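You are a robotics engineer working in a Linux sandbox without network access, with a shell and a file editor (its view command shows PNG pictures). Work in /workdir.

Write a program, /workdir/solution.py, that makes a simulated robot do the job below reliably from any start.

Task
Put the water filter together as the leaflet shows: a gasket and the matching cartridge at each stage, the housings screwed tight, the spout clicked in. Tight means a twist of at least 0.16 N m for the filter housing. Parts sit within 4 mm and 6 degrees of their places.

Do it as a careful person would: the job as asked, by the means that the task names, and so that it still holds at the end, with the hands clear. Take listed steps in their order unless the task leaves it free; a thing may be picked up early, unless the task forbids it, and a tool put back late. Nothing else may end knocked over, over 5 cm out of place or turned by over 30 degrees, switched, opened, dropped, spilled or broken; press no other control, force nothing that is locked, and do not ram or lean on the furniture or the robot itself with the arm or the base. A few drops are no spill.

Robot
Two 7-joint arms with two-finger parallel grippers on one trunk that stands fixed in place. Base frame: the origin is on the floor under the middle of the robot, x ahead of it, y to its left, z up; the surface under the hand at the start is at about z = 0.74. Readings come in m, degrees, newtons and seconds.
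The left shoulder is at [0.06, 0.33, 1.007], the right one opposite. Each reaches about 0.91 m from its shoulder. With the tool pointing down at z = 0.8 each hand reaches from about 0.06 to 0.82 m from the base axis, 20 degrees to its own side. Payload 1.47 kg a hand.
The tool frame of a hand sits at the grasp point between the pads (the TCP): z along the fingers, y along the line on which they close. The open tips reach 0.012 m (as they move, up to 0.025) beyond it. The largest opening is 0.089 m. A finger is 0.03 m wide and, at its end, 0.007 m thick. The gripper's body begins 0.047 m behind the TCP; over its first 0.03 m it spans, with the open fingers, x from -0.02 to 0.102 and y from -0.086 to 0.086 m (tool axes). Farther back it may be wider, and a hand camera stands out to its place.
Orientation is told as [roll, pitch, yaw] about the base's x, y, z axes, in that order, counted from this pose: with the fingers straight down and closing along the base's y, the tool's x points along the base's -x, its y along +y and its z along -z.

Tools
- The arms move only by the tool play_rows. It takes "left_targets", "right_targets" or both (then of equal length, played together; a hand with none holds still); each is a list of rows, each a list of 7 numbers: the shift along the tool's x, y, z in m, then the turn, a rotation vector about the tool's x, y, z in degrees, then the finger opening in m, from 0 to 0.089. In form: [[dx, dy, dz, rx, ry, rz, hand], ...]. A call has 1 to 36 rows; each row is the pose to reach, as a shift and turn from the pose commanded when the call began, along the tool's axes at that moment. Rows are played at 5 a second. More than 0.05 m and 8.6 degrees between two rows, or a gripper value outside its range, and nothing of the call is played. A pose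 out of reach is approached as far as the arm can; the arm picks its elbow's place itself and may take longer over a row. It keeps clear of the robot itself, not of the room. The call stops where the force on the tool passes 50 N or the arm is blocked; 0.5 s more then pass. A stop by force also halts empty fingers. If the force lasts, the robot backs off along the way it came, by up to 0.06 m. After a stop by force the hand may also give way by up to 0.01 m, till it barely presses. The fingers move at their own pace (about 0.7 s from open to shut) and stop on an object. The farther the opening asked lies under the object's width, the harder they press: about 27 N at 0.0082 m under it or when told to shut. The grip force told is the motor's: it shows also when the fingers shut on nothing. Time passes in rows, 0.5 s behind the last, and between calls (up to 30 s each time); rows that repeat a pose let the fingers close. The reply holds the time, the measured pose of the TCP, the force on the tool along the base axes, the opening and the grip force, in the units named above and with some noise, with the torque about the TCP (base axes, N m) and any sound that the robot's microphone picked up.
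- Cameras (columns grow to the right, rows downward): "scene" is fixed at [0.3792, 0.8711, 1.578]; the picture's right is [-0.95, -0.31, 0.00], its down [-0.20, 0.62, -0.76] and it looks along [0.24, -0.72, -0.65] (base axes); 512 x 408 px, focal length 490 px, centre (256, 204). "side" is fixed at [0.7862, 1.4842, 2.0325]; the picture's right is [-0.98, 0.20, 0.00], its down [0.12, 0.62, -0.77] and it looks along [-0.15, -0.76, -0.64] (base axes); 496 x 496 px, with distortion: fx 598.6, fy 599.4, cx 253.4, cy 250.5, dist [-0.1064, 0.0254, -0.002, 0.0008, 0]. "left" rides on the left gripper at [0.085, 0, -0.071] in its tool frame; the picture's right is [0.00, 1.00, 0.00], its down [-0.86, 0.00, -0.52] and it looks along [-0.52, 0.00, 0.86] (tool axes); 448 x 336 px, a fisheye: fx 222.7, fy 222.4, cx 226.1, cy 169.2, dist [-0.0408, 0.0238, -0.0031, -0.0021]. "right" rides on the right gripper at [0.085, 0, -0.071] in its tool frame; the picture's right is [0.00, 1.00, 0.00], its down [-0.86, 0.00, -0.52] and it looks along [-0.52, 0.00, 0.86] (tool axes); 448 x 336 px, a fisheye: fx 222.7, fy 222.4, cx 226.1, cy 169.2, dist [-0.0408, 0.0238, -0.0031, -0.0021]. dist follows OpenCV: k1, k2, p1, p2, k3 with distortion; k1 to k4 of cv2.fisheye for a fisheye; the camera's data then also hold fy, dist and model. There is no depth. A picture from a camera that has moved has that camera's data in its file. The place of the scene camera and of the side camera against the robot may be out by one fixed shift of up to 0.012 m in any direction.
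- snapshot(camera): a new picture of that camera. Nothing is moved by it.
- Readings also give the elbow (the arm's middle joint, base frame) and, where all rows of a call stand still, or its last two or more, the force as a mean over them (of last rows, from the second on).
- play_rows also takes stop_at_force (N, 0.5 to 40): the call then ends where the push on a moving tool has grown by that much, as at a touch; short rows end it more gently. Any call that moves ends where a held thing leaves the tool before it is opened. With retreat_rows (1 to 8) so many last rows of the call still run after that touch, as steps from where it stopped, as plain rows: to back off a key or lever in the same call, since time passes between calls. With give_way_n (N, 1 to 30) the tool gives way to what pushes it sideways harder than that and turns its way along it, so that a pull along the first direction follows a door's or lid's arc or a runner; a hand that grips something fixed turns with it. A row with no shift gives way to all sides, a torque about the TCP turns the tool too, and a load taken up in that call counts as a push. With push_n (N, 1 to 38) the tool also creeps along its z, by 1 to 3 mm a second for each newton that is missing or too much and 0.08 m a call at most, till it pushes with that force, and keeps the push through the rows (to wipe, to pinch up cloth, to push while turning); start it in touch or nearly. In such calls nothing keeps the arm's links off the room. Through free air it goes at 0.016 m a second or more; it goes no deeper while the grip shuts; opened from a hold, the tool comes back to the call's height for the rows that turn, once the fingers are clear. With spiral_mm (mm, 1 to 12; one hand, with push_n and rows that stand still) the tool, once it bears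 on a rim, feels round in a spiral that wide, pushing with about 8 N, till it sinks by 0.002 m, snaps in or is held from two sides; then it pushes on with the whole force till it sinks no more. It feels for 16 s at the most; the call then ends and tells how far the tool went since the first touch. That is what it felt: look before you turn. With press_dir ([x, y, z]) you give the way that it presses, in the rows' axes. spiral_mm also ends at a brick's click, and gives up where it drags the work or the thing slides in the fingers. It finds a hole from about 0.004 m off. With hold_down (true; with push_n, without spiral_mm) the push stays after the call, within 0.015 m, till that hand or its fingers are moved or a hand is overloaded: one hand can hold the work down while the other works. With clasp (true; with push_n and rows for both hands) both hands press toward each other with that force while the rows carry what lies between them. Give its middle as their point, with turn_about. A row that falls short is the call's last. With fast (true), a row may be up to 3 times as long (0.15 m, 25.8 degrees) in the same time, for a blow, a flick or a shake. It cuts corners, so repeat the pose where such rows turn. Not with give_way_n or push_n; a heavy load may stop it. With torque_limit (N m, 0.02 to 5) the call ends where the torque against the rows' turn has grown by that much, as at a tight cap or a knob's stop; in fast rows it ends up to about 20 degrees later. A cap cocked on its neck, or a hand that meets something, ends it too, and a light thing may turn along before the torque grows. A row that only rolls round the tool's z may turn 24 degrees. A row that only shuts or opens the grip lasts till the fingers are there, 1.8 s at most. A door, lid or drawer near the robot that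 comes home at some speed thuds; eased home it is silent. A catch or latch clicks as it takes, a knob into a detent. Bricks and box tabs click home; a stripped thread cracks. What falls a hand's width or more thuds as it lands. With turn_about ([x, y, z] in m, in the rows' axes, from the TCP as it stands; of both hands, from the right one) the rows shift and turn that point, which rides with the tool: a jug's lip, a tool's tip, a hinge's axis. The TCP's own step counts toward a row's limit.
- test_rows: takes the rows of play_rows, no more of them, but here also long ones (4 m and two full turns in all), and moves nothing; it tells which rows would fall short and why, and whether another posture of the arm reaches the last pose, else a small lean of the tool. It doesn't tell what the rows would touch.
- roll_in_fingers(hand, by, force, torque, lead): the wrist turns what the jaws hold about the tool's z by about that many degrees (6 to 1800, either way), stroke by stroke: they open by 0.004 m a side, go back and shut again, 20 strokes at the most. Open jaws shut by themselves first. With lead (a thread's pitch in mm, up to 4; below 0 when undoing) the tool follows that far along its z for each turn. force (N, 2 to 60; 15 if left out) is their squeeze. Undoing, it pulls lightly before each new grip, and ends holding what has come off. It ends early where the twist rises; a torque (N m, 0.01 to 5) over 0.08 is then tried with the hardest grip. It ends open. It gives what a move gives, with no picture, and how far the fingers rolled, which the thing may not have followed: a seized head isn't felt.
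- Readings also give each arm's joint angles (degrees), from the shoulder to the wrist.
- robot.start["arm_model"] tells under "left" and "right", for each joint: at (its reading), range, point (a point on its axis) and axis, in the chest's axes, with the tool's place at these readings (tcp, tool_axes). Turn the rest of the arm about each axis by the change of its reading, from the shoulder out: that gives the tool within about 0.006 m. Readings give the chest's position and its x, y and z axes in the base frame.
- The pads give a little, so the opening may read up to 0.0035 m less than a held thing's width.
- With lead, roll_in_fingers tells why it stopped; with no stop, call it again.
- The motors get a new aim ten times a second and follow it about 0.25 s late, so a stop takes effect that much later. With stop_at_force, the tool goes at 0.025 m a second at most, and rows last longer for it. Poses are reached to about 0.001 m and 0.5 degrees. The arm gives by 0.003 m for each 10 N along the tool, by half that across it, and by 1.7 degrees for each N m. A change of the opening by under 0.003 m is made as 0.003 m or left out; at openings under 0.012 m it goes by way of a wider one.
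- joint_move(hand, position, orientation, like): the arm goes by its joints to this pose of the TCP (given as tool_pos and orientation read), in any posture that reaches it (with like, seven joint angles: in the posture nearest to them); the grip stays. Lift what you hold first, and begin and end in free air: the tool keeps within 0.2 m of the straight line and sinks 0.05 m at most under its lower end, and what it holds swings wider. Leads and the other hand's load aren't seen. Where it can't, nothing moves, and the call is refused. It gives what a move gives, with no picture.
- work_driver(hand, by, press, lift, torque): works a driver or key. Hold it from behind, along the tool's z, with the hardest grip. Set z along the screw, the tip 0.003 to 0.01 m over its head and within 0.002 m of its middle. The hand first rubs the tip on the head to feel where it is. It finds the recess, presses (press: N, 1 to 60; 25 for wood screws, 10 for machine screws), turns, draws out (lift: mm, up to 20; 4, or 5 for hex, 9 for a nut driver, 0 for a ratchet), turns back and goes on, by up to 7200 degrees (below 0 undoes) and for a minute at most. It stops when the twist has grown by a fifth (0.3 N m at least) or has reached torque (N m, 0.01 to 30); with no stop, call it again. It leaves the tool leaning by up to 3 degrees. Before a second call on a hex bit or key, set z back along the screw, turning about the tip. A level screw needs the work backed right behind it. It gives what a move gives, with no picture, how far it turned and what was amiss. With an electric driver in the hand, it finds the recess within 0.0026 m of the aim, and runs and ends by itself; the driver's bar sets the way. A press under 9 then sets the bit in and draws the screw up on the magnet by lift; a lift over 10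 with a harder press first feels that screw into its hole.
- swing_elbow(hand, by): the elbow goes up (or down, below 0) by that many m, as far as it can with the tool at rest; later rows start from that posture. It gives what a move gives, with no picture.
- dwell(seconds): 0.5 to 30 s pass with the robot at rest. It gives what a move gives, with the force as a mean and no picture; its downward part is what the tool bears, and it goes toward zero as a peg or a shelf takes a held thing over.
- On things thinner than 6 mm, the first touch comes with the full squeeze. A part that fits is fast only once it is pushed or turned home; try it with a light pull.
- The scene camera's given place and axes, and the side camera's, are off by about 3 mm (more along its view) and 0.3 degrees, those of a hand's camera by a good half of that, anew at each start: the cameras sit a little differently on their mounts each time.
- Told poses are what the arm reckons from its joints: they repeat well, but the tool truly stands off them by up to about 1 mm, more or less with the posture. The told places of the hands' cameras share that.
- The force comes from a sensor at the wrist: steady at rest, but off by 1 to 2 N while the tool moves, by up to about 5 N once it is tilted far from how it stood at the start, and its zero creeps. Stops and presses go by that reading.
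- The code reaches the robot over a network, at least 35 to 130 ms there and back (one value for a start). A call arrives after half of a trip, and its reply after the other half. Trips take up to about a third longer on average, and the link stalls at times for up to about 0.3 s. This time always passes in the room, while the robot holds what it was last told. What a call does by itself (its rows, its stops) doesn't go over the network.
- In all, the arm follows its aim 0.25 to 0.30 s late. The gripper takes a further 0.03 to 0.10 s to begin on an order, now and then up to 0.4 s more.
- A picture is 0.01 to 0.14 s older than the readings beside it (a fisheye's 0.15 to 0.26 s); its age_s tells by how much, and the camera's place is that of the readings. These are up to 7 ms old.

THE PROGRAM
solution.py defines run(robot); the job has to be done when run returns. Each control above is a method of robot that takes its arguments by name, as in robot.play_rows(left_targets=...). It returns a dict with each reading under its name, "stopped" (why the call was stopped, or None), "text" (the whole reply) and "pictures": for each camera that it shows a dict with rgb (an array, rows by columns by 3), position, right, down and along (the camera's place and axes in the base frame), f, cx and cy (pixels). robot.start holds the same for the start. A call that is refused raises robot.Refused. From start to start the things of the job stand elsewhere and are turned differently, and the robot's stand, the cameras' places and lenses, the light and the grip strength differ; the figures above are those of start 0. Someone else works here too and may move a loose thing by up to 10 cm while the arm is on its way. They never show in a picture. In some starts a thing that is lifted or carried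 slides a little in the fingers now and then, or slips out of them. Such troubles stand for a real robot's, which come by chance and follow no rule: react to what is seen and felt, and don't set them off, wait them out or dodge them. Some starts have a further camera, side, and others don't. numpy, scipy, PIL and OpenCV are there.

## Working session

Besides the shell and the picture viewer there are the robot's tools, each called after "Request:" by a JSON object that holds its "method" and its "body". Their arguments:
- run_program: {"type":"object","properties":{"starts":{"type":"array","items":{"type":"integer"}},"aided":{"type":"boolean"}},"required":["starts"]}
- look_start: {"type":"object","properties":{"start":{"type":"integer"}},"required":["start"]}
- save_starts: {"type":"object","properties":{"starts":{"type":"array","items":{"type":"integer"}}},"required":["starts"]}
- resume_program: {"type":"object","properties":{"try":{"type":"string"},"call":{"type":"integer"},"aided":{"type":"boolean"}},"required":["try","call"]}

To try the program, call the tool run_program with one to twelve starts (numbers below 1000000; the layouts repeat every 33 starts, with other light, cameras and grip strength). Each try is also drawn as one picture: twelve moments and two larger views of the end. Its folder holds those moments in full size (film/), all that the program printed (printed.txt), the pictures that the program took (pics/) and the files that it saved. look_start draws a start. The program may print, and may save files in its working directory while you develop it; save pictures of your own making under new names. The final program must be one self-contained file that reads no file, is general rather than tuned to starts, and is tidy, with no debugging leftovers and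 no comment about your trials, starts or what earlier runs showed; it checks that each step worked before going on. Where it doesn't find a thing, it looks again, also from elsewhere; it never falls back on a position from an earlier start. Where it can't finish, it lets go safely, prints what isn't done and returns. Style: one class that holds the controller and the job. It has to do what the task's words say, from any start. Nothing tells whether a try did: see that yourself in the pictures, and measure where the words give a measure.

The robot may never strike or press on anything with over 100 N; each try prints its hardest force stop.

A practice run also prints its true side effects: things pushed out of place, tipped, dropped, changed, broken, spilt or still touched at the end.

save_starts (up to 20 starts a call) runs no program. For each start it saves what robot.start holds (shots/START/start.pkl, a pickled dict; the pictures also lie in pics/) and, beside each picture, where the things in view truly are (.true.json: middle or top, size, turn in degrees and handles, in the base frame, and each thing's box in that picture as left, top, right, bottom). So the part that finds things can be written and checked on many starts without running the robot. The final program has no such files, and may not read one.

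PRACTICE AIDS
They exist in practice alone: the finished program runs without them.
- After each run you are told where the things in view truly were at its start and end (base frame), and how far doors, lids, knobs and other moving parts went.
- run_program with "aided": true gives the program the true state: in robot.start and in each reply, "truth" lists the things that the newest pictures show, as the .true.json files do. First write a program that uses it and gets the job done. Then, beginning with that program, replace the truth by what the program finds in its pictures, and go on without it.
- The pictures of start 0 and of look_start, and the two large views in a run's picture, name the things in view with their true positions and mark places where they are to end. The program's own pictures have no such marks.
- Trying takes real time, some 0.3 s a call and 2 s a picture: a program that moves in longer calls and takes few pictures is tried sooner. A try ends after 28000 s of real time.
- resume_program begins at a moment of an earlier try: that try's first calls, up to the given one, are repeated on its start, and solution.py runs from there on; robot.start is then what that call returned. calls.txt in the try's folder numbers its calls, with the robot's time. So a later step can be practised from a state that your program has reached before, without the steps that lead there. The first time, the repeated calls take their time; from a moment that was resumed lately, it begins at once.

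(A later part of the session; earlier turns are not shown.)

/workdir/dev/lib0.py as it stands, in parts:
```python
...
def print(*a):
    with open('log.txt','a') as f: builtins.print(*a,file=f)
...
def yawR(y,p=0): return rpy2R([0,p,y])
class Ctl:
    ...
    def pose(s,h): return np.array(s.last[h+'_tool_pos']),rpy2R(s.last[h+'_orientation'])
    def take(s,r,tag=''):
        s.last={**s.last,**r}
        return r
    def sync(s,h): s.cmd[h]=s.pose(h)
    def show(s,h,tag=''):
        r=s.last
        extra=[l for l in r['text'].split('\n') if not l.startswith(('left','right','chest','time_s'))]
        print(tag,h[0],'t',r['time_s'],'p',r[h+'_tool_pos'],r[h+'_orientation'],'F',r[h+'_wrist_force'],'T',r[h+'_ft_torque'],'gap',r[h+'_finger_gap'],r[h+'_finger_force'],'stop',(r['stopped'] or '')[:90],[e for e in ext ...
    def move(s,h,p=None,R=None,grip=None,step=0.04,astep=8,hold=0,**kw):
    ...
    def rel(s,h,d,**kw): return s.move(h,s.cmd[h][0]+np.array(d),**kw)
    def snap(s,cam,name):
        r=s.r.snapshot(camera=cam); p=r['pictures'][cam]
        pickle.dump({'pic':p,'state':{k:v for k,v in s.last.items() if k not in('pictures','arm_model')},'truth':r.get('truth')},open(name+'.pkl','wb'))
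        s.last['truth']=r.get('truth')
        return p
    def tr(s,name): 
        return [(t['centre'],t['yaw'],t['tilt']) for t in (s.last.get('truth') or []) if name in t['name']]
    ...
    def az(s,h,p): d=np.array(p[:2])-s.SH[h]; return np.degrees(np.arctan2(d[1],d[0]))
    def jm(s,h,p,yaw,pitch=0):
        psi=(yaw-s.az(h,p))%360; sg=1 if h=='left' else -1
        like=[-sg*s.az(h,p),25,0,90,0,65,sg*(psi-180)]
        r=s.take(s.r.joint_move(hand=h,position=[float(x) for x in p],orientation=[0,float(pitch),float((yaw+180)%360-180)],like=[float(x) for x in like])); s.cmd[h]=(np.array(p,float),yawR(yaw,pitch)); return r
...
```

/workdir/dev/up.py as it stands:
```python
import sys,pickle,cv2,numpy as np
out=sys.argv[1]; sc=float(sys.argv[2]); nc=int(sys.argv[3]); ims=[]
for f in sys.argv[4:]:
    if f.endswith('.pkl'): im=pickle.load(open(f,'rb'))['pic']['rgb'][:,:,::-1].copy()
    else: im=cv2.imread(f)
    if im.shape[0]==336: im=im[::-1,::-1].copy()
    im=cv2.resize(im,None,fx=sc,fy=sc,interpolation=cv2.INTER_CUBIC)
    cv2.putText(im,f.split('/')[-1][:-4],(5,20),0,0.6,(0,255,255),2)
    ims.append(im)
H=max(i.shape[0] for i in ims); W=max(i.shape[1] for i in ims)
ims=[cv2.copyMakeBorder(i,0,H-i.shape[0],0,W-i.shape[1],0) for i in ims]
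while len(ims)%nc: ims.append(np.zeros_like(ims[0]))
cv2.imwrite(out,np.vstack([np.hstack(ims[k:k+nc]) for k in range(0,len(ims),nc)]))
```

```bash
cd /workdir; for d in $(ls -d runs/* | tail -2); do cut -c1-170 $d/log.txt; done;  d=$(ls -d runs/* | tail -2|head -1); python3 dev/up.py view/v1.png 1.1 4 $d/g?_[2345].pkl
```

```text
down l t 11.4 p [0.6845, 0.2345, 0.7715] [0.2, 0.1, 5.0] F [0.2, -0.1, 0.0] T [0.01, 0.03, 0.0] gap 0.0628 0.1 stop  
grip l t 12.9 p [0.6842, 0.235, 0.7715] [0.2, 0.1, 5.0] F [0.1, -0.1, 0.2] T [0.02, -0.02, 0.0] gap 0.0448 1.2 stop  
grip l t 14.4 p [0.6839, 0.2352, 0.7732] [0.2, 0.1, 5.0] F [-0.4, -0.3, 0.0] T [0.01, -0.05, 0.0] gap 0.0316 2.7 stop  
(array([-0.0009, -0.0002, -0.0182]), ([0.683, 0.235, 0.755], -85.0, 0))
(array([-0.0009,  0.0005, -0.0181]), ([0.683, 0.236, 0.826], -85.0, 0))
(array([-0.001 , -0.0003, -0.0176]), ([0.644, 0.106, 0.827], -85.0, 0))
touch l t 20.9 p [0.6451, 0.1058, 0.7995] [0.2, 0.1, 5.0] F [-0.1, 0.0, -0.2] T [0.0, -0.01, 0.0] gap 0.0548 26.9 stop  
(array([-0.0001,  0.0002, -0.0155]), ([0.645, 0.106, 0.784], -85.0, 0))
rel (array([-0.0002,  0.0002, -0.0248]), ([0.645, 0.106, 0.775], -85.0, 0))
up (array([-0.0001,  0.0001, -0.0649]), ([0.645, 0.106, 0.775], -85.0, 0))
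down l t 28.8 p [0.6748, 0.3221, 0.7717] [-0.1, 0.1, 9.3] F [-0.1, -0.1, 0.3] T [0.01, -0.01, 0.0] gap 0.062 0.0 stop  
grip l t 30.2 p [0.6745, 0.3219, 0.7716] [-0.1, 0.1, 9.2] F [0.0, -0.1, 0.0] T [0.02, 0.0, 0.0] gap 0.0444 0.3 stop  
grip l t 31.7 p [0.6755, 0.3214, 0.7738] [-0.1, 0.1, 8.8] F [0.2, -0.9, -1.2] T [-0.09, -0.21, -0.21] gap 0.0304 15.9 stop  
(array([ 0.0005,  0.0006, -0.0188]), ([0.676, 0.322, 0.755], -82.0, 0))
(array([ 0.0008,  0.0007, -0.0282]), ([0.675, 0.323, 0.815], -81.0, 29))
(array([ 0.0069, -0.0136, -0.0327]), ([0.656, 0.002, 0.818], -102.0, 27))
touch l t 39.1 p [0.651, 0.0155, 0.8412] [-1.3, -1.0, 9.1] F [0.9, 0.0, 0.6] T [0.0, -0.06, 0.0] gap 0.0264 0.1 stop stopped in row 1 (left hand): the held thing left the
(array([ 0.004 , -0.0275, -0.0262]), ([0.655, -0.012, 0.815], -125.0, 22))
rel (array([ 0.01  , -0.0391, -0.0291]), ([0.661, -0.024, 0.813], -118.0, 22))
up (array([ 0.0322, -0.0329, -0.0781]), ([0.683, -0.017, 0.804], -120.0, 19))
down l t 47.8 p [0.667, 0.4102, 0.7712] [0.1, -0.1, 17.3] F [0.0, 0.2, 0.3] T [-0.03, 0.0, 0.0] gap 0.0616 0.1 stop  
grip l t 49.1 p [0.6668, 0.4101, 0.7713] [0.1, 0.0, 17.3] F [-0.1, 0.1, -0.1] T [-0.02, -0.01, 0.0] gap 0.0436 0.0 stop  
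grip l t 50.6 p [0.6669, 0.41, 0.7733] [0.1, 0.0, 17.3] F [0.0, -0.1, 0.0] T [0.01, 0.0, 0.0] gap 0.0216 0.0 stop  
(array([-0.0219, -0.304 ,  0.0017]), ([0.645, 0.106, 0.775], -85.0, 0))
(array([-0.0222, -0.3043, -0.069 ]), ([0.645, 0.106, 0.775], -85.0, 0))
(array([ 0.0384,  0.0514, -0.0404]), ([0.683, -0.017, 0.804], -120.0, 19))
touch l t 58.0 p [0.6468, -0.0689, 0.8267] [-0.2, -0.4, 17.6] F [0.3, -0.5, 0.9] T [0.05, -0.04, 0.01] gap 0.022 0.1 stop stopped in row 3 (left hand): the force on the t
(array([ 0.0462,  0.0499, -0.0357]), ([0.693, -0.019, 0.791], -121.0, 15))
rel (array([ 0.0473,  0.0499, -0.0357]), ([0.694, -0.019, 0.791], -121.0, 15))
up (array([ 0.0477,  0.0504, -0.0757]), ([0.694, -0.019, 0.791], -121.0, 15))
down l t 11.3 p [0.6816, 0.2299, 0.7714] [0.2, 0.1, 0.7] F [0.0, -0.1, 0.0] T [0.02, 0.0, 0.0] gap 0.0629 0.1 stop  
grip l t 12.8 p [0.6817, 0.2297, 0.7716] [0.1, 0.1, 0.7] F [0.1, -0.2, 1.1] T [0.04, 0.03, 0.0] gap 0.0445 0.8 stop  
grip l t 14.2 p [0.682, 0.2295, 0.7735] [0.2, 0.1, 0.5] F [0.4, -0.2, 3.1] T [0.11, 0.26, -0.27] gap 0.0304 27.0 stop  
(array([ 0.001 , -0.0005, -0.0185]), ([0.683, 0.229, 0.755], -89.0, 0))
(array([ 0.    ,  0.0017, -0.0863]), ([0.681, 0.232, 0.755], -89.0, 0))
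(array([ 0.0365,  0.1255, -0.0901]), ([0.681, 0.232, 0.755], -89.0, 0))
touch l t 20.0 p [0.6454, 0.1058, 0.8117] [-0.1, 0.1, 0.9] F [-0.3, 0.1, 0.7] T [0.01, -0.02, 0.0] gap 0.0299 0.1 stop stopped in row 5 (left hand): the force on the tool
(array([ 0.0356,  0.1262, -0.0567]), ([0.681, 0.232, 0.755], -89.0, 0))
rel (array([ 0.0356,  0.1262, -0.0567]), ([0.681, 0.232, 0.755], -89.0, 0))
up (array([ 0.0361,  0.1258, -0.0965]), ([0.681, 0.232, 0.755], -89.0, 0))
down l t 28.1 p [0.6849, 0.3182, 0.7718] [-0.1, -0.1, 8.8] F [0.1, 0.3, 0.4] T [-0.03, 0.0, 0.0] gap 0.0619 0.0 stop  
grip l t 29.3 p [0.685, 0.3183, 0.7721] [-0.1, -0.1, 8.8] F [-0.2, 0.1, 1.3] T [0.01, -0.05, 0.0] gap 0.0445 0.9 stop  
grip l t 31.3 p [0.6851, 0.3179, 0.7741] [-0.1, -0.1, 8.6] F [-0.3, 0.0, 0.8] T [-0.06, -0.07, -0.25] gap 0.0304 14.7 stop  
(array([-0.0041, -0.0009, -0.0191]), ([0.681, 0.317, 0.755], -83.0, 0))
(array([-0.005 , -0.0014, -0.0261]), ([0.68, 0.317, 0.818], -81.0, 31))
(array([-0.0023, -0.0018, -0.0255]), ([0.645, 0.015, 0.824], -80.0, 21))
touch l t 38.2 p [0.6518, 0.0137, 0.8411] [-0.5, -1.0, 8.7] F [1.3, 0.8, 4.5] T [0.11, 0.03, -0.04] gap 0.0255 0.2 stop stopped in row 2 (left hand): the force on the too
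(array([ 0.0092, -0.0157, -0.0221]), ([0.661, -0.002, 0.819], -78.0, 18))
rel (array([ 0.0111, -0.0358, -0.0282]), ([0.663, -0.022, 0.813], -91.0, 22))
up (array([ 0.0396, -0.0251, -0.0859]), ([0.69, -0.011, 0.793], -95.0, 16))
down l t 48.6 p [0.6884, 0.4065, 0.7715] [0.1, 0.1, 16.7] F [0.2, -0.1, 0.7] T [0.02, 0.02, -0.01] gap 0.0616 0.0 stop  
grip l t 49.8 p [0.6881, 0.4062, 0.7713] [0.1, 0.1, 16.7] F [-0.1, 0.2, 0.2] T [-0.03, -0.01, -0.01] gap 0.0437 0.1 stop  
grip l t 51.3 p [0.6882, 0.4064, 0.7733] [0.1, 0.1, 16.7] F [-0.1, 0.0, 0.0] T [0.0, -0.02, 0.0] gap 0.0216 0.1 stop  
(array([ 0.0318, -0.3224,  0.0087]), ([0.72, 0.084, 0.782], -89.0, 29))
(array([ 0.0328, -0.3221, -0.0614]), ([0.72, 0.084, 0.782], -89.0, 29))
(array([ 0.0467,  0.0577, -0.0503]), ([0.69, -0.011, 0.793], -95.0, 16))
touch l t 58.1 p [0.6479, -0.0705, 0.825] [-0.9, -0.6, 16.9] F [0.1, 1.0, 2.3] T [0.0, -0.02, 0.01] gap 0.0216 0.1 stop stopped in row 3 (left hand): the force on the too
(array([ 0.0461,  0.0585, -0.033 ]), ([0.694, -0.012, 0.792], -95.0, 16))
rel (array([ 0.0488,  0.0557, -0.0324]), ([0.696, -0.015, 0.792], -95.0, 16))
up (array([ 0.0485,  0.0556, -0.0728]), ([0.696, -0.015, 0.792], -95.0, 16))
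```

View /workdir/view/v1.png

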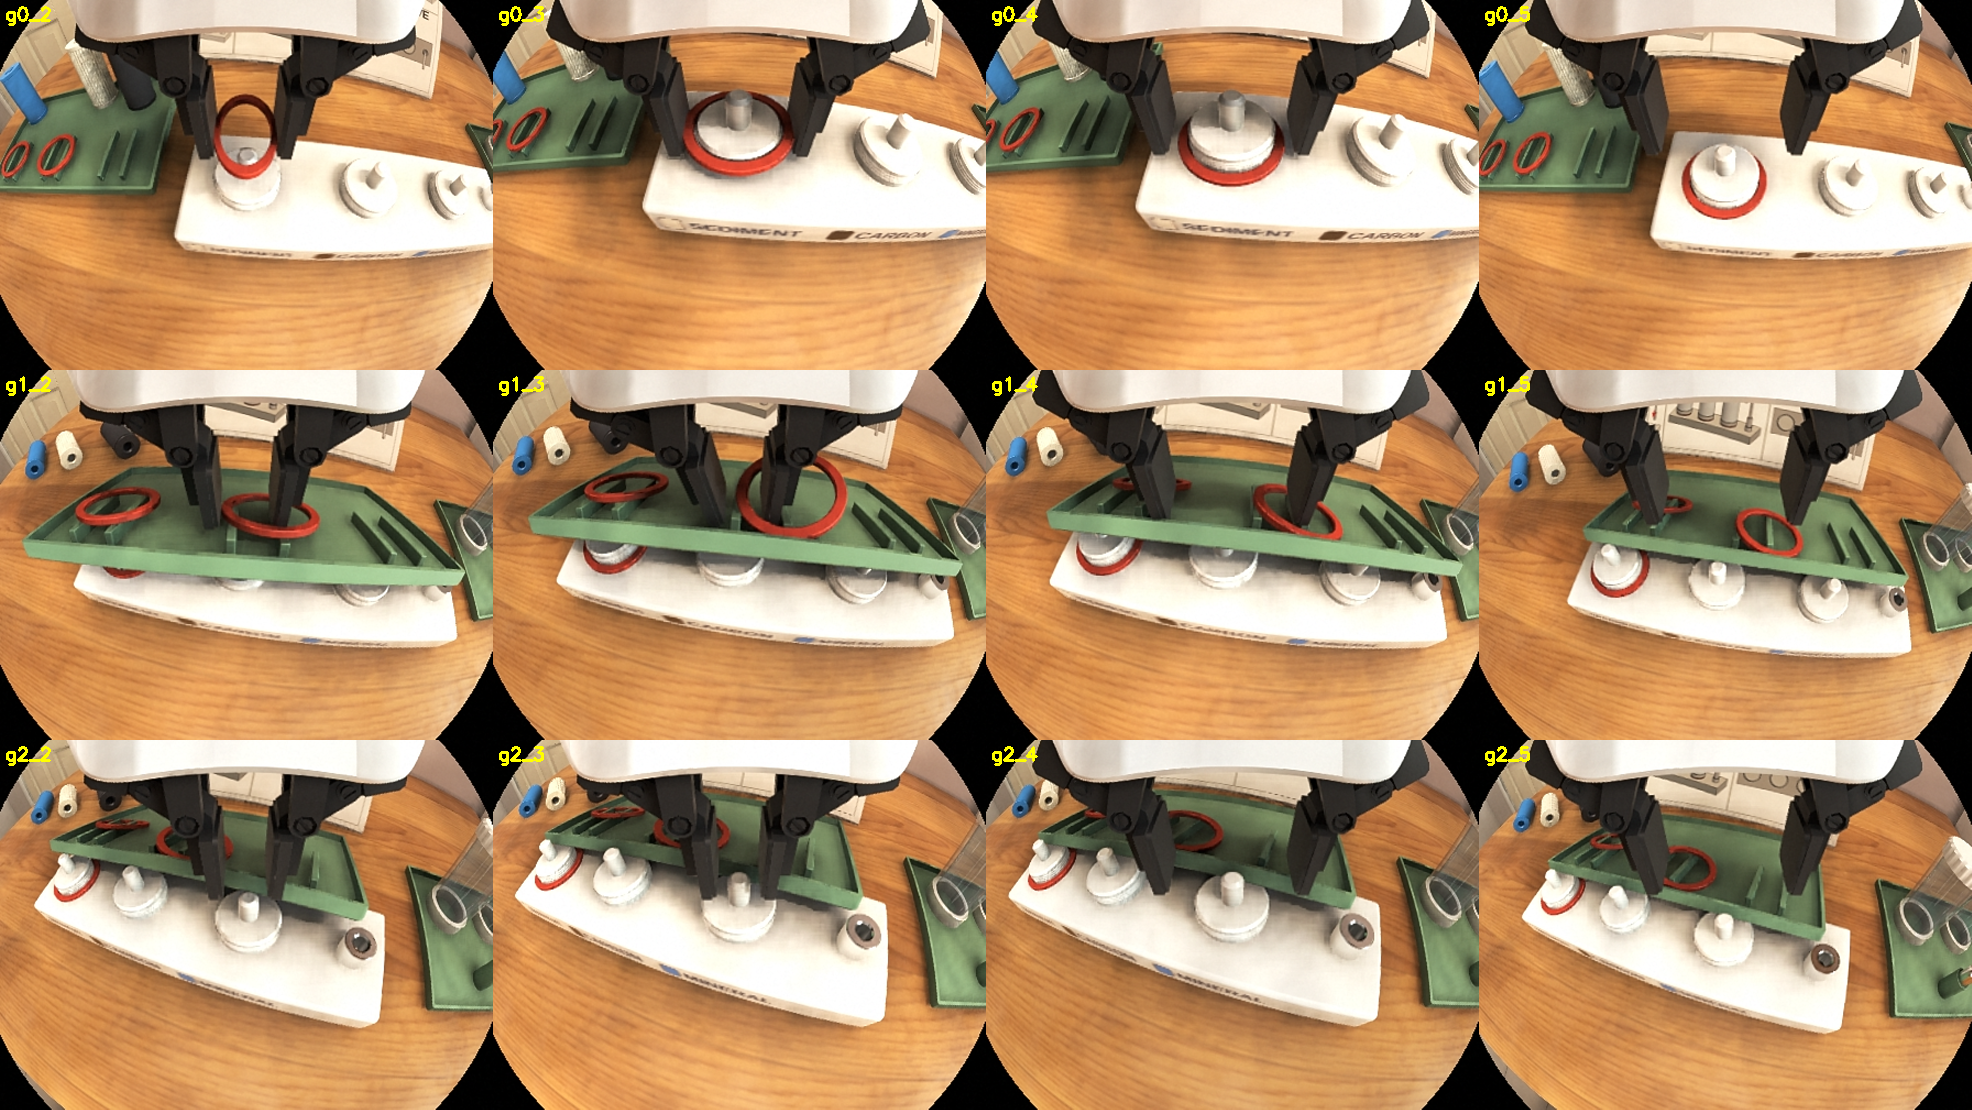

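```bash
cd /workdir; cat >> dev/lib0.py <<'E'
    def seq(s,h,steps,**kw):
        """steps: list of (world offset, grip)"""
        p0,Ra=s.cmd[h]
        rows=[[*map(float,Ra.T@np.array(d,float)),0.,0.,0.,float(g)] for d,g in steps]
        r=s.take(s.r.play_rows(**{h+'_targets':rows},**kw)); s.grip[h]=steps[-1][1]; s.cmd[h]=(p0+np.array(steps[-1][0]),Ra)
        if r['stopped']: s.sync(h)
        return r
E
cat > dev/exp6.py <<'E'
def run(robot):
    c=Ctl(robot); h='left'
    near=lambda n='gasket': c.near(h,n)
    by=c.tr('base')[0][0][1]
    G=sorted(c.tr('gasket'),key=lambda t:t[0][1])
    c.move('right',[0.42,-0.36,1.02],yawR(-30))
    offs=((0,0),(0.002,0),(0,0.002)) if abs(G[0][0][1]-0.235)<0.002 else ((-0.001,0.001),(-0.0035,0),(0,-0.0035))
    for i,(g,off,gr) in enumerate(zip(G,offs,(0.030,0.028,0.026))):
        x,y,_=g[0]; yaw=g[1]+90
        if abs(yaw-c.az(h,g[0]))<8: yaw=c.az(h,g[0])+8
        c.jm(h,[x-0.03,y,0.90],yaw); c.move(h,[x,y,0.82],grip=0.063); c.move(h,[x,y,0.771]); c.move(h,grip=0.040,hold=1); c.show(h,'grip')
        c.seq(h,[([0,0,0.008],0.040),([0,0,0.008],0.040),([0,0,0.010],gr),([0,0,0.012],gr),([0,0,0.012],gr)]); c.show(h,'grip')
        c.snap(h,'g%d_0'%i); print(near())
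        if c.last['left_finger_force']>8: return
        c.rel(h,[0,0,0.06])
        bx,byy=0.645+off[0],by+0.118-0.088*i+off[1]
        y2=yaw if yaw>c.az(h,g[0]) else c.az(h,[bx,byy])-20
        c.move(h,[bx,byy,0.845],yawR(y2)); c.snap(h,'g%d_2'%i);print(near())
        for z in (0.83,0.822,0.816,0.812,0.809,0.806,0.803,0.80):
            r=c.move(h,[bx,byy,z],stop_at_force=4); c.show(h,'z')
            if z in (0.816,0.809): c.snap(h,'g%d_3%d'%(i,z*1000));print(near())
            if r['stopped']: break
        c.snap(h,'g%d_3'%i);print(near())
        c.move(h,grip=0.062,hold=3);  c.rel(h,[0,0,0.04]); c.snap(h,'g%d_5'%i); print('up',near())
        c.rel(h,[0,0,0.05])
E
cat dev/lib0.py dev/exp6.py > solution.py
```

```text
(no output)
```

Request:
{"method": "run_program", "body": {"starts": [0,6], "aided": true}}

```text
start 0: the program ran to its end; ended at 75 s after 64 calls; force stops 0; side effects: none; picture: runs/009_start0/film.png
truly, at the start (base frame, m): rubber gasket middle [0.667, 0.41, 0.755], turned -85.0 degrees; sediment cartridge middle [0.775, 0.302, 0.791], turned 160.0 degrees; rubber gasket middle [0.675, 0.322, 0.755], turned -85.0 degrees; carbon cartridge middle [0.767, 0.243, 0.791], turned -85.0 degrees; rubber gasket middle [0.684, 0.235, 0.755], turned -85.0 degrees; mineral cartridge middle [0.756, 0.437, 0.791], turned -18.0 degrees; filter housing middle [0.745, -0.277, 0.804], turned -84.0 degrees; filter housing middle [0.754, -0.364, 0.804], turned -84.0 degrees; filter housing middle [0.689, -0.474, 0.804], turned -34.0 degrees; gooseneck spout middle [0.64, -0.332, 0.837], turned -84.0 degrees; filter base middle [0.645, -0.012, 0.772], turned -90.0 degrees; parts tray middle [0.724, -0.367, 0.759],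 turned -84.0 degrees
truly, at the end (base frame, m): rubber gasket middle [0.667, 0.41, 0.755], turned -84.0 degrees; sediment cartridge middle [0.775, 0.302, 0.791], turned 160.0 degrees; rubber gasket middle [0.674, 0.323, 0.755], turned -82.0 degrees; carbon cartridge middle [0.767, 0.243, 0.791], turned -85.0 degrees; rubber gasket middle [0.683, 0.237, 0.755], turned -85.0 degrees; mineral cartridge middle [0.756, 0.437, 0.791], turned -18.0 degrees; filter housing middle [0.745, -0.277, 0.804], turned -84.0 degrees; filter housing middle [0.754, -0.364, 0.804], turned -84.0 degrees; filter housing middle [0.689, -0.474, 0.804], turned -34.0 degrees; gooseneck spout middle [0.64, -0.332, 0.837], turned -84.0 degrees; filter base middle [0.645, -0.012, 0.772], turned -90.0 degrees; leaflet middle [0.949, 0.036, 0.873], turned -94.0 degrees; parts tray middle [0.724, -0.367, 0.759], turned -84.0 degrees; parts tray middle [0.717, 0.326, 0.746], turned -85.0 degrees

start 6: the program ran to its end; ended at 80 s after 66 calls; force stops 0; side effects: none; picture: runs/009_start6/film.png
truly, at the start (base frame, m): rubber gasket middle [0.688, 0.406, 0.755], turned -92.0 degrees; sediment cartridge middle [0.769, 0.316, 0.791], turned -92.0 degrees; rubber gasket middle [0.685, 0.318, 0.755], turned -92.0 degrees; carbon cartridge middle [0.766, 0.228, 0.791], turned -92.0 degrees; rubber gasket middle [0.682, 0.23, 0.755], turned -92.0 degrees; mineral cartridge middle [0.772, 0.404, 0.791], turned -92.0 degrees; filter housing middle [0.76, -0.264, 0.804], turned -96.0 degrees; filter housing middle [0.769, -0.361, 0.804], turned -74.0 degrees; filter housing middle [0.743, -0.44, 0.804], turned -96.0 degrees; gooseneck spout middle [0.646,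 -0.298, 0.837], turned -95.0 degrees; filter base middle [0.645, -0.012, 0.772], turned -90.0 degrees
truly, at the end (base frame, m): rubber gasket middle [0.688, 0.408, 0.755], turned -92.0 degrees; sediment cartridge middle [0.769, 0.316, 0.791], turned -92.0 degrees; rubber gasket middle [0.685, 0.321, 0.755], turned -91.0 degrees; carbon cartridge middle [0.766, 0.228, 0.791], turned -92.0 degrees; rubber gasket middle [0.682, 0.23, 0.755], turned -91.0 degrees; mineral cartridge middle [0.772, 0.404, 0.791], turned -92.0 degrees; filter housing middle [0.76, -0.264, 0.804], turned -96.0 degrees; filter housing middle [0.769, -0.361, 0.804], turned -74.0 degrees; filter housing middle [0.743, -0.44, 0.804], turned -96.0 degrees; gooseneck spout middle [0.646, -0.298, 0.837], turned -95.0 degrees; filter base middle [0.645, -0.012, 0.772], turned -90.0 degrees; leaflet middle [0.954, -0.047, 0.873], turned -95.0 degrees; parts tray middle [0.722, -0.349, 0.759], turned -96.0 degrees; parts tray middle [0.727, 0.317, 0.746], turned -92.0 degrees
```

```bash
cd /workdir; for d in $(ls -d runs/* | tail -2); do sed -e 's/ T \[[^]]*\]//' -e 's/ t [0-9.]* p//' -e 's/stop stopped in row/STOP/' $d/log.txt | cut -c1-130; done
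```

```text
grip l [0.684, 0.2355, 0.7716] [0.2, 0.1, 5.0] F [-0.1, 0.0, 0.5] gap 0.0404 1.0 stop  
grip l [0.6838, 0.235, 0.7828] [0.0, 0.2, 5.0] F [0.2, 0.0, -0.4] gap 0.0312 0.0 stop  
(array([-0.0008,  0.001 , -0.0278]), ([0.683, 0.236, 0.755], -85.0, 0))
(array([ 0.0383,  0.1288, -0.0902]), ([0.683, 0.236, 0.755], -85.0, 0))
z l [0.6453, 0.1062, 0.8299] [0.0, 0.2, 5.0] F [-0.1, -0.1, -0.1] gap 0.0312 0.1 stop  
z l [0.6452, 0.1059, 0.8219] [0.0, 0.2, 5.0] F [0.1, 0.1, 0.0] gap 0.0312 0.1 stop  
z l [0.6448, 0.1061, 0.8157] [0.0, 0.2, 5.0] F [-0.1, 0.1, -0.2] gap 0.0312 0.0 stop  
(array([ 0.0382,  0.1299, -0.0607]), ([0.683, 0.236, 0.755], -85.0, 0))
z l [0.6452, 0.1059, 0.812] [0.0, 0.2, 5.0] F [0.0, 0.2, -0.1] gap 0.0312 0.1 stop  
z l [0.645, 0.1058, 0.812] [0.0, 0.0, 5.0] F [0.0, -0.1, -0.2] gap 0.0304 0.1 STOP 1 (left hand): the force on the tool changed by
(array([ 0.038 ,  0.1302, -0.057 ]), ([0.683, 0.236, 0.755], -85.0, 0))
(array([ 0.038 ,  0.1302, -0.057 ]), ([0.683, 0.236, 0.755], -85.0, 0))
up (array([ 0.0381,  0.1293, -0.0972]), ([0.683, 0.236, 0.755], -85.0, 0))
grip l [0.6747, 0.3218, 0.771] [-0.1, 0.0, 7.3] F [0.2, -0.2, 0.1] gap 0.0384 0.8 stop  
grip l [0.6749, 0.3217, 0.7827] [-0.1, -0.1, 7.4] F [0.3, -0.1, 0.0] gap 0.028 0.0 stop  
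(array([-0.0009,  0.0013, -0.0277]), ([0.674, 0.323, 0.755], -82.0, 0))
(array([ 0.0356,  0.2179, -0.0904]), ([0.683, 0.237, 0.755], -85.0, 0))
z l [0.6475, 0.0177, 0.8301] [-0.1, -0.1, 7.4] F [-0.2, 0.0, 0.1] gap 0.028 0.0 stop  
z l [0.6473, 0.0185, 0.8219] [-0.1, -0.1, 7.4] F [0.2, -0.2, 0.1] gap 0.028 0.0 stop  
z l [0.6467, 0.0178, 0.8155] [-0.1, -0.1, 7.3] F [0.3, -0.1, -0.2] gap 0.028 0.0 stop  
(array([ 0.0363,  0.2192, -0.0605]), ([0.683, 0.237, 0.755], -85.0, 0))
z l [0.6468, 0.0177, 0.8121] [-0.1, -0.1, 7.4] F [-0.1, -0.2, 0.5] gap 0.028 0.5 stop  
z l [0.6468, 0.0177, 0.812] [-0.1, -0.1, 7.4] F [-0.2, 0.0, 0.6] gap 0.028 0.1 STOP 1 (left hand): the force on the tool changed b
(array([ 0.0362,  0.2193, -0.057 ]), ([0.683, 0.237, 0.755], -85.0, 0))
(array([ 0.0362,  0.2193, -0.057 ]), ([0.683, 0.237, 0.755], -85.0, 0))
up (array([ 0.0363,  0.2189, -0.0964]), ([0.683, 0.237, 0.755], -85.0, 0))
grip l [0.6667, 0.4102, 0.7712] [0.0, -0.1, 15.4] F [0.4, 0.0, 0.5] gap 0.0408 1.3 stop  
grip l [0.6671, 0.4101, 0.7832] [0.0, -0.1, 15.4] F [0.3, -0.3, -0.2] gap 0.0256 0.0 stop  
(array([-0.0001, -0.0001, -0.0282]), ([0.667, 0.41, 0.755], -84.0, 0))
(array([ 0.0382,  0.3044, -0.0912]), ([0.683, 0.237, 0.755], -85.0, 0))
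z l [0.6448, -0.0677, 0.8305] [0.1, -0.1, 15.4] F [0.2, -0.3, -0.2] gap 0.0256 0.0 stop  
z l [0.6448, -0.0683, 0.8222] [0.1, -0.1, 15.3] F [0.2, -0.2, -0.7] gap 0.0256 0.0 stop  
z l [0.6454, -0.0682, 0.8162] [0.1, -0.1, 15.4] F [-0.3, -0.1, 0.2] gap 0.0256 0.2 stop  
(array([ 0.0376,  0.3052, -0.0612]), ([0.683, 0.237, 0.755], -85.0, 0))
z l [0.645, -0.0679, 0.8123] [0.0, 0.0, 15.3] F [-0.5, -0.5, 0.6] gap 0.0256 0.2 stop  
z l [0.6451, -0.0682, 0.8123] [0.1, 0.0, 15.4] F [-0.2, 0.1, 0.5] gap 0.0256 0.0 STOP 1 (left hand): the force on the tool changed
(array([ 0.0379,  0.3052, -0.0573]), ([0.683, 0.237, 0.755], -85.0, 0))
(array([ 0.0379,  0.3052, -0.0573]), ([0.683, 0.237, 0.755], -85.0, 0))
up (array([ 0.0377,  0.3052, -0.097 ]), ([0.683, 0.237, 0.755], -85.0, 0))
grip l [0.6817, 0.2298, 0.7714] [-0.2, 0.1, -1.4] F [0.1, -0.9, 1.5] gap 0.0408 1.2 stop  
grip l [0.6821, 0.2304, 0.7831] [-0.1, 0.1, -1.3] F [-0.5, -0.4, 0.4] gap 0.0281 0.0 stop  
(array([-0.0001, -0.0004, -0.0281]), ([0.682, 0.23, 0.755], -91.0, 0))
(array([ 0.0382,  0.1237, -0.0895]), ([0.682, 0.23, 0.755], -91.0, 0))
z l [0.6439, 0.107, 0.8296] [-0.1, 0.2, -1.3] F [0.2, -0.1, 0.3] gap 0.0307 0.1 stop  
z l [0.6441, 0.107, 0.8218] [-0.1, 0.2, -1.3] F [0.0, 0.0, -0.1] gap 0.0312 0.0 stop  
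z l [0.6441, 0.107, 0.8159] [-0.1, 0.1, -1.3] F [0.0, 0.3, 0.2] gap 0.0307 0.0 stop  
(array([ 0.0379,  0.123 , -0.0609]), ([0.682, 0.23, 0.755], -91.0, 0))
z l [0.6441, 0.1068, 0.812] [-0.1, 0.1, -1.3] F [-0.1, -0.2, 0.0] gap 0.0307 0.1 stop  
z l [0.6441, 0.1067, 0.8117] [-0.1, 0.2, -1.3] F [-0.3, 0.0, 0.3] gap 0.0312 0.8 STOP 1 (left hand): the force on the tool changed
(array([ 0.0379,  0.1233, -0.0567]), ([0.682, 0.23, 0.755], -91.0, 0))
(array([ 0.0379,  0.1233, -0.0567]), ([0.682, 0.23, 0.755], -91.0, 0))
up (array([ 0.0378,  0.1232, -0.0959]), ([0.682, 0.23, 0.755], -91.0, 0))
grip l [0.6851, 0.3182, 0.7719] [0.0, 0.0, 6.9] F [-0.2, 0.1, 0.7] gap 0.0403 0.8 stop  
grip l [0.6853, 0.318, 0.7835] [-0.1, -0.1, 6.9] F [-0.2, 0.3, 0.1] gap 0.0276 0.0 stop  
(array([-0.0003,  0.002 , -0.0285]), ([0.685, 0.32, 0.755], -91.0, 0))
(array([ 0.0407,  0.2122, -0.0908]), ([0.682, 0.23, 0.755], -91.0, 0))
z l [0.6416, 0.0181, 0.83] [0.0, -0.1, 6.9] F [0.2, 0.5, 0.3] gap 0.0276 0.2 stop  
z l [0.6413, 0.0181, 0.8226] [0.0, 0.0, 6.9] F [-0.5, 0.2, 0.4] gap 0.0276 0.2 stop  
z l [0.6418, 0.0182, 0.8162] [0.0, -0.1, 6.9] F [-0.2, 0.0, 0.1] gap 0.0276 0.1 stop  
(array([ 0.0402,  0.2118, -0.0612]), ([0.682, 0.23, 0.755], -91.0, 0))
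z l [0.6419, 0.0179, 0.812] [0.0, -0.1, 6.9] F [0.1, -0.2, 0.1] gap 0.0276 0.0 stop  
z l [0.6421, 0.0177, 0.8118] [0.0, -0.1, 6.9] F [-0.4, -0.1, 3.4] gap 0.0276 0.2 stop  
(array([ 0.0399,  0.2123, -0.0568]), ([0.682, 0.23, 0.755], -91.0, 0))
z l [0.642, 0.0179, 0.8118] [0.0, 0.0, 6.9] F [0.1, -0.1, 1.0] gap 0.0276 0.5 STOP 1 (left hand): the force on the tool changed by
(array([ 0.04  ,  0.2121, -0.0568]), ([0.682, 0.23, 0.755], -91.0, 0))
up (array([ 0.0402,  0.2117, -0.0964]), ([0.682, 0.23, 0.755], -91.0, 0))
grip l [0.6874, 0.4061, 0.7717] [0.0, 0.0, -2.0] F [0.1, 0.4, 1.8] gap 0.0403 1.4 stop  
grip l [0.6875, 0.4057, 0.7836] [0.0, 0.0, -2.0] F [0.1, 0.0, 0.5] gap 0.026 0.1 stop  
(array([ 0.0005,  0.0023, -0.0286]), ([0.688, 0.408, 0.755], -92.0, 0))
(array([ 0.0368,  0.3035, -0.0904]), ([0.682, 0.23, 0.755], -91.0, 0))
z l [0.6451, -0.074, 0.8309] [-0.1, 0.2, -54.8] F [-0.2, 0.0, 0.1] gap 0.026 0.0 stop  
z l [0.6448, -0.0731, 0.8223] [-0.1, 0.2, -54.7] F [0.0, -0.1, 0.5] gap 0.026 0.1 stop  
z l [0.6446, -0.0734, 0.8157] [-0.1, 0.2, -54.7] F [0.1, 0.2, 0.1] gap 0.026 0.1 stop  
(array([ 0.0374,  0.3034, -0.0607]), ([0.682, 0.23, 0.755], -91.0, 0))
z l [0.6445, -0.0735, 0.8121] [-0.1, 0.2, -54.7] F [0.2, 0.0, 0.4] gap 0.026 0.0 stop  
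z l [0.645, -0.0738, 0.8118] [0.0, 0.1, -54.7] F [-1.5, 0.7, 3.4] gap 0.026 0.0 stop  
(array([ 0.037 ,  0.3038, -0.0568]), ([0.682, 0.23, 0.755], -91.0, 0))
z l [0.6453, -0.0738, 0.8117] [0.1, 0.1, -54.7] F [-0.3, 0.0, 0.7] gap 0.026 0.0 STOP 1 (left hand): the force on the tool changed
(array([ 0.0367,  0.3038, -0.0567]), ([0.682, 0.23, 0.755], -91.0, 0))
up (array([ 0.0369,  0.3033, -0.0965]), ([0.682, 0.23, 0.755], -91.0, 0))
```

```bash
cd /workdir; cat > dev/exp7.py <<'E'
def run(robot):
    c=Ctl(robot); h='left'
    near=lambda n='gasket': c.near(h,n)
    G=sorted(c.tr('gasket'),key=lambda t:t[0][1])
    g=G[0]; x,y,_=g[0]; yaw=g[1]+90
    c.jm(h,[x-0.03,y,0.90],yaw); c.move(h,[x,y,0.80],grip=0.063); c.snap(h,'a')
    for z in (0.7705,0.7725,0.7745):
      for gr in (0.037,0.034,0.032,0.0305):
        c.move(h,[x,y,z],grip=0.063); c.move(h,grip=gr,hold=3); L=c.last
        a=near()[0]*1000; s='z %.4f g %.4f gap %.4f f %.1f Fz %.1f ring %s'%(z,gr,L['left_finger_gap'],L['left_finger_force'],L['left_wrist_force'][2],a)
        if L['left_finger_force']<8:
            c.rel(h,[0,0,0.012]); s+=' up %s f %.1f'%(near()[0]*1000,c.last['left_finger_force'])
            for k in range(2):
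                c.take(robot.dwell(seconds=1.5)); s+=' | %.1f f %.1f'%(near()[0][2]*1000,c.last['left_finger_force'])
            if c.last['left_finger_force']>0.6: c.move(h,[x,y,z+0.001])
            else: c.rel(h,[0,0,0.005])
        print(s)
        c.move(h,grip=0.063,hold=1)
E
cat dev/lib0.py dev/exp7.py > solution.py
```

```text
(no output)
```

Request:
{"method": "run_program", "body": {"starts": [0,17], "aided": true}}

```text
start 0: the program ran to its end; ended at 136 s after 87 calls; force stops 0; side effects: none; picture: runs/010_start0/film.png
truly, at the start (base frame, m): rubber gasket middle [0.667, 0.41, 0.755], turned -85.0 degrees; sediment cartridge middle [0.775, 0.302, 0.791], turned 160.0 degrees; rubber gasket middle [0.675, 0.322, 0.755], turned -85.0 degrees; carbon cartridge middle [0.767, 0.243, 0.791], turned -85.0 degrees; rubber gasket middle [0.684, 0.235, 0.755], turned -85.0 degrees; mineral cartridge middle [0.756, 0.437, 0.791], turned -18.0 degrees; filter housing middle [0.745, -0.277, 0.804], turned -84.0 degrees; filter housing middle [0.754, -0.364, 0.804], turned -84.0 degrees; filter housing middle [0.689, -0.474, 0.804], turned -34.0 degrees; gooseneck spout middle [0.64, -0.332, 0.837], turned -84.0 degrees; filter base middle [0.645, -0.012, 0.772], turned -90.0 degrees; parts tray middle [0.724, -0.367, 0.759], turned -84.0 degrees
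truly, at the end (base frame, m): rubber gasket middle [0.667, 0.41, 0.755], turned -85.0 degrees; sediment cartridge middle [0.775, 0.302, 0.791], turned 160.0 degrees; rubber gasket middle [0.675, 0.322, 0.755], turned -85.0 degrees; carbon cartridge middle [0.767, 0.243, 0.791], turned -85.0 degrees; rubber gasket middle [0.683, 0.235, 0.755], turned -85.0 degrees; mineral cartridge middle [0.756, 0.437, 0.791], turned -18.0 degrees; filter housing middle [0.745, -0.277, 0.804], turned -84.0 degrees; filter housing middle [0.754, -0.364, 0.804], turned -84.0 degrees; filter housing middle [0.689, -0.474, 0.804], turned -34.0 degrees; gooseneck spout middle [0.64, -0.332, 0.837], turned -84.0 degrees; parts tray middle [0.717, 0.326, 0.746], turned -85.0 degrees; filter base middle [0.645, -0.012, 0.772], turned -90.0 degrees; leaflet middle [0.949, 0.036, 0.873], turned -94.0 degrees; parts tray middle [0.724, -0.367, 0.759], turned -84.0 degrees

start 17: the program ran to its end; ended at 120 s after 87 calls; force stops 0; side effects: none; picture: runs/010_start17/film.png
truly, at the start (base frame, m): rubber gasket middle [0.663, 0.304, 0.755], turned -90.0 degrees; sediment cartridge middle [0.728, 0.213, 0.791], turned 10.0 degrees; rubber gasket middle [0.663, 0.216, 0.755], turned -90.0 degrees; carbon cartridge middle [0.747, 0.128, 0.791], turned -90.0 degrees; rubber gasket middle [0.663, 0.128, 0.755], turned -90.0 degrees; mineral cartridge middle [0.732, 0.274, 0.791], turned -4.0 degrees; filter housing middle [0.756, -0.365, 0.804], turned -95.0 degrees; filter housing middle [0.749, -0.453, 0.804], turned -95.0 degrees; filter housing middle [0.741, -0.541, 0.804], turned -95.0 degrees; gooseneck spout middle [0.643, -0.4, 0.837], turned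 -95.0 degrees; parts tray middle [0.705, 0.216, 0.746], turned -90.0 degrees; filter base middle [0.645, -0.112, 0.772], turned -90.0 degrees
truly, at the end (base frame, m): rubber gasket middle [0.663, 0.304, 0.755], turned -90.0 degrees; sediment cartridge middle [0.728, 0.213, 0.791], turned 10.0 degrees; rubber gasket middle [0.663, 0.216, 0.755], turned -90.0 degrees; carbon cartridge middle [0.747, 0.128, 0.791], turned -90.0 degrees; rubber gasket middle [0.663, 0.129, 0.755], turned -90.0 degrees; mineral cartridge middle [0.732, 0.274, 0.791], turned -4.0 degrees; filter housing middle [0.756, -0.365, 0.804], turned -95.0 degrees; filter housing middle [0.749, -0.453, 0.804], turned -95.0 degrees; filter housing middle [0.741, -0.541, 0.804], turned -95.0 degrees; gooseneck spout middle [0.643, -0.4, 0.837], turned -95.0 degrees; parts tray middle [0.705, 0.216, 0.746], turned -90.0 degrees; filter base middle [0.645, -0.112, 0.772], turned -90.0 degrees; leaflet middle [0.961, -0.122, 0.873], turned -97.0 degrees
```

```bash
cd /workdir; for d in $(ls -d runs/* | tail -2); do echo $d; cat $d/log.txt; done
```

```text
runs/010_start0
z 0.7705 g 0.0370 gap 0.0376 f 1.2 Fz 0.1 ring [ -1.7   0.  -15.7] up [ -0.8  -0.4 -19.6] f 1.3 | -26.9 f 0.2 | -26.9 f 0.0
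z 0.7705 g 0.0340 gap 0.0348 f 1.2 Fz 1.4 ring [ -0.7  -0.3 -16.1] up [ -0.9  -0.3 -16.4] f 2.0 | -16.4 f 1.2 | -16.4 f 0.8
z 0.7705 g 0.0320 gap 0.0324 f 2.2 Fz 2.3 ring [ -0.9  -0.1 -16.5] up [ -0.5   0.4 -16.7] f 2.5 | -17.0 f 2.6 | -17.0 f 1.9
z 0.7705 g 0.0305 gap 0.0316 f 3.2 Fz 2.8 ring [ -0.7   0.4 -16.6] up [ -0.6   0.1 -16.2] f 2.4 | -16.3 f 2.6 | -16.3 f 3.2
z 0.7725 g 0.0370 gap 0.0376 f 1.2 Fz -0.1 ring [ -1.1   0.  -17.7] up [ -1.4  -0.1 -20.9] f 2.1 | -29.2 f 0.1 | -29.2 f 0.0
z 0.7725 g 0.0340 gap 0.0348 f 1.6 Fz 1.3 ring [ -0.6   0.2 -17.7] up [ -0.7  -0.3 -17.4] f 1.3 | -17.9 f 1.6 | -17.8 f 1.7
z 0.7725 g 0.0320 gap 0.0324 f 2.8 Fz 1.8 ring [  0.2   0.4 -18.2] up [ -0.9  -0.2 -18.2] f 2.4 | -18.4 f 2.3 | -18.4 f 1.4
z 0.7725 g 0.0305 gap 0.0316 f 2.9 Fz 2.3 ring [ -1.1  -0.4 -18.3] up [ -0.6   0.4 -18.1] f 2.6 | -18.0 f 2.8 | -18.0 f 2.1
z 0.7745 g 0.0370 gap 0.0360 f 1.4 Fz -0.3 ring [ -0.2   0.  -19.4] up [  0.1  -0.2 -19.8] f 1.3 | -19.8 f 1.7 | -19.8 f 1.5
z 0.7745 g 0.0340 gap 0.0344 f 0.9 Fz 1.8 ring [ -0.6   0.1 -20.1] up [ -0.6  -0.3 -19.4] f 2.0 | -19.8 f 1.2 | -19.8 f 1.8
z 0.7745 g 0.0320 gap 0.0328 f 2.3 Fz 1.6 ring [ -0.9  -0.1 -20.7] up [ -0.8  -0.2 -20.9] f 2.4 | -20.7 f 2.2 | -20.7 f 2.4
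z 0.7745 g 0.0305 gap 0.0316 f 2.8 Fz 2.6 ring [ -0.8   0.1 -21.9] up [ -1.1   0.  -21.4] f 3.2 | -21.7 f 2.7 | -21.7 f 3.0
runs/010_start17
z 0.7705 g 0.0370 gap 0.0378 f 1.5 Fz 1.0 ring [  0.2   0.  -15.2] up [  0.7  -0.3 -17.8] f 1.5 | -27.8 f 0.0 | -27.8 f 0.0
z 0.7705 g 0.0340 gap 0.0349 f 2.0 Fz 2.1 ring [  1.2   0.  -16.7] up [  1.1  -0.4 -17.5] f 1.7 | -17.7 f 1.6 | -17.7 f 1.6
z 0.7705 g 0.0320 gap 0.0326 f 2.5 Fz 2.7 ring [  0.8   0.2 -17.2] up [  0.8  -0.1 -16.6] f 3.0 | -17.3 f 1.2 | -17.3 f 2.0
z 0.7705 g 0.0305 gap 0.0320 f 2.9 Fz 2.7 ring [  1.2  -0.1 -16.9] up [  1.1  -0.4 -17. ] f 2.4 | -16.4 f 2.6 | -16.4 f 2.6
z 0.7725 g 0.0370 gap 0.0378 f 1.1 Fz 1.5 ring [  1.1  -0.3 -18.2] up [  1.7   0.2 -22.1] f 2.0 | -29.6 f 0.1 | -29.6 f 0.1
z 0.7725 g 0.0340 gap 0.0349 f 2.6 Fz 2.5 ring [  0.8   0.1 -18.6] up [  1.3   0.1 -18.5] f 1.1 | -19.1 f 1.1 | -19.1 f 1.7
z 0.7725 g 0.0320 gap 0.0326 f 2.0 Fz 2.4 ring [  0.8  -0.1 -18.6] up [  0.7  -0.3 -18.5] f 2.1 | -18.4 f 2.3 | -18.4 f 2.3
z 0.7725 g 0.0305 gap 0.0320 f 2.9 Fz 2.5 ring [  0.4   0.  -18.6] up [  0.4   0.2 -19. ] f 3.0 | -19.4 f 2.4 | -19.4 f 2.2
z 0.7745 g 0.0370 gap 0.0378 f 1.2 Fz 1.0 ring [ -0.1  -0.1 -20. ] up [  1.    0.2 -31.8] f 0.1 | -31.7 f 0.2 | -31.7 f 0.0
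z 0.7745 g 0.0340 gap 0.0349 f 2.1 Fz 0.6 ring [  1.    0.1 -19.4] up [  1.    0.3 -22.8] f 2.0 | -31.9 f 0.0 | -31.9 f 0.1
z 0.7745 g 0.0320 gap 0.0326 f 1.7 Fz 0.7 ring [  1.   -0.2 -20.2] up [  0.4  -0.3 -20.2] f 2.1 | -20.3 f 2.0 | -20.3 f 1.9
z 0.7745 g 0.0305 gap 0.0320 f 2.6 Fz 1.6 ring [  0.8   0.  -19.9] up [  0.8  -0.6 -20.3] f 2.7 | -19.6 f 2.5 | -19.6 f 2.7
```

```bash
cd /workdir; cat > dev/exp6.py <<'E'
def run(robot):
    c=Ctl(robot); h='left'
    near=lambda n='gasket': c.near(h,n)
    by=c.tr('base')[0][0][1]
    G=sorted(c.tr('gasket'),key=lambda t:t[0][1])
    C={n:c.tr(n)[0][0] for n in ('sediment','carbon','mineral')}
    c.move('right',[0.42,-0.36,1.02],yawR(-30))
    offs=((0,0),(0.002,0),(0,0.002)) if abs(G[0][0][1]-0.235)<0.002 else ((-0.001,0.001),(-0.0035,0),(0,-0.0035))
    for i,(g,off,gr) in enumerate(zip(G,offs,(0.032,0.032,0.032))):
        x,y,_=g[0]; yaw=g[1]+90
        c.jm(h,[x-0.03,y,0.90],yaw); c.move(h,[x,y,0.82],grip=0.063); c.move(h,[x,y,0.7715]); c.move(h,grip=gr,hold=3); c.show(h,'grip')
        c.snap(h,'g%d_0'%i); print(near())
        if c.last['left_finger_force']>8: return
        c.rel(h,[0,0,0.07])
        bx,byy=0.645+off[0],by+0.118-0.088*i+off[1]
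        y2=yaw if c.last['left_joint angles'][6]<0 else c.az(h,[bx,byy])-20
        c.move(h,[bx,byy,0.845],yawR(y2)); c.snap(h,'g%d_2'%i);print(near())
        for z in (0.83,0.822,0.816,0.812,0.809,0.806,0.803,0.80):
            r=c.move(h,[bx,byy,z],stop_at_force=4); c.show(h,'z %s'%near()[0])
            if r['stopped']: break
        c.snap(h,'g%d_3'%i);print(near())
        c.move(h,grip=0.062,hold=3);  c.rel(h,[0,0,0.04]); c.snap(h,'g%d_5'%i); print('up',near())
        c.rel(h,[0,0,0.05])
    for i,n in enumerate(C):
        x,y,_=C[n]; yaw=c.az(h,C[n])+15; off=offs[i]
        c.jm(h,[x-0.05,y,0.93],yaw,-15); c.move(h,[x,y,0.88],grip=0.045); c.move(h,[x,y,0.834]); c.move(h,grip=0.02,hold=3); c.show(h,'grip')
        c.rel(h,[0,0,0.11]); print(near(n))
        bx,byy=0.645+off[0],by+0.118-0.088*i+off[1]
        c.move(h,[bx,byy,0.92]); c.snap(h,'c%d_2'%i); print(near(n))
        c.move(h,[bx,byy,0.90])
        r=c.move(h,[bx,byy,0.87],stop_at_force=4,step=0.002); c.show(h,'z %s'%(near(n),)); c.snap(h,'c%d_3'%i)
        if c.pose(h)[0][2]>0.885:
            d=c.cmd[h][1].T@np.array([0,0,-1.])
            r=c.move(h,hold=5,push_n=8,spiral_mm=5,press_dir=[float(v) for v in d]); c.show(h,'spiral %s'%(near(n),))
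        c.move(h,grip=0.05,hold=2); c.rel(h,[0,0,0.06]); c.snap(h,'c%d_5'%i); print('up',near(n),c.tr('base'))
E
cat dev/lib0.py dev/exp6.py > solution.py; cat > dev/lg.sh <<'E'
#!/bin/bash
for d in $(ls -dt /workdir/runs/* | head -${1:-1} | tac); do echo $d; sed -e 's/ t [0-9.]* p//' -e 's/stop stopped in row/STOP/' -e 's/array(//g' -e 's/  */ /g' -e 's/(left hand): the force on the tool changed by as much.*/force/' -e 's/(right hand): the force on the tool changed by as much.*/force/' $d/log.txt | cut -c1-${2:-220}; done
E
chmod +x dev/lg.sh
```

```text
(no output)
```

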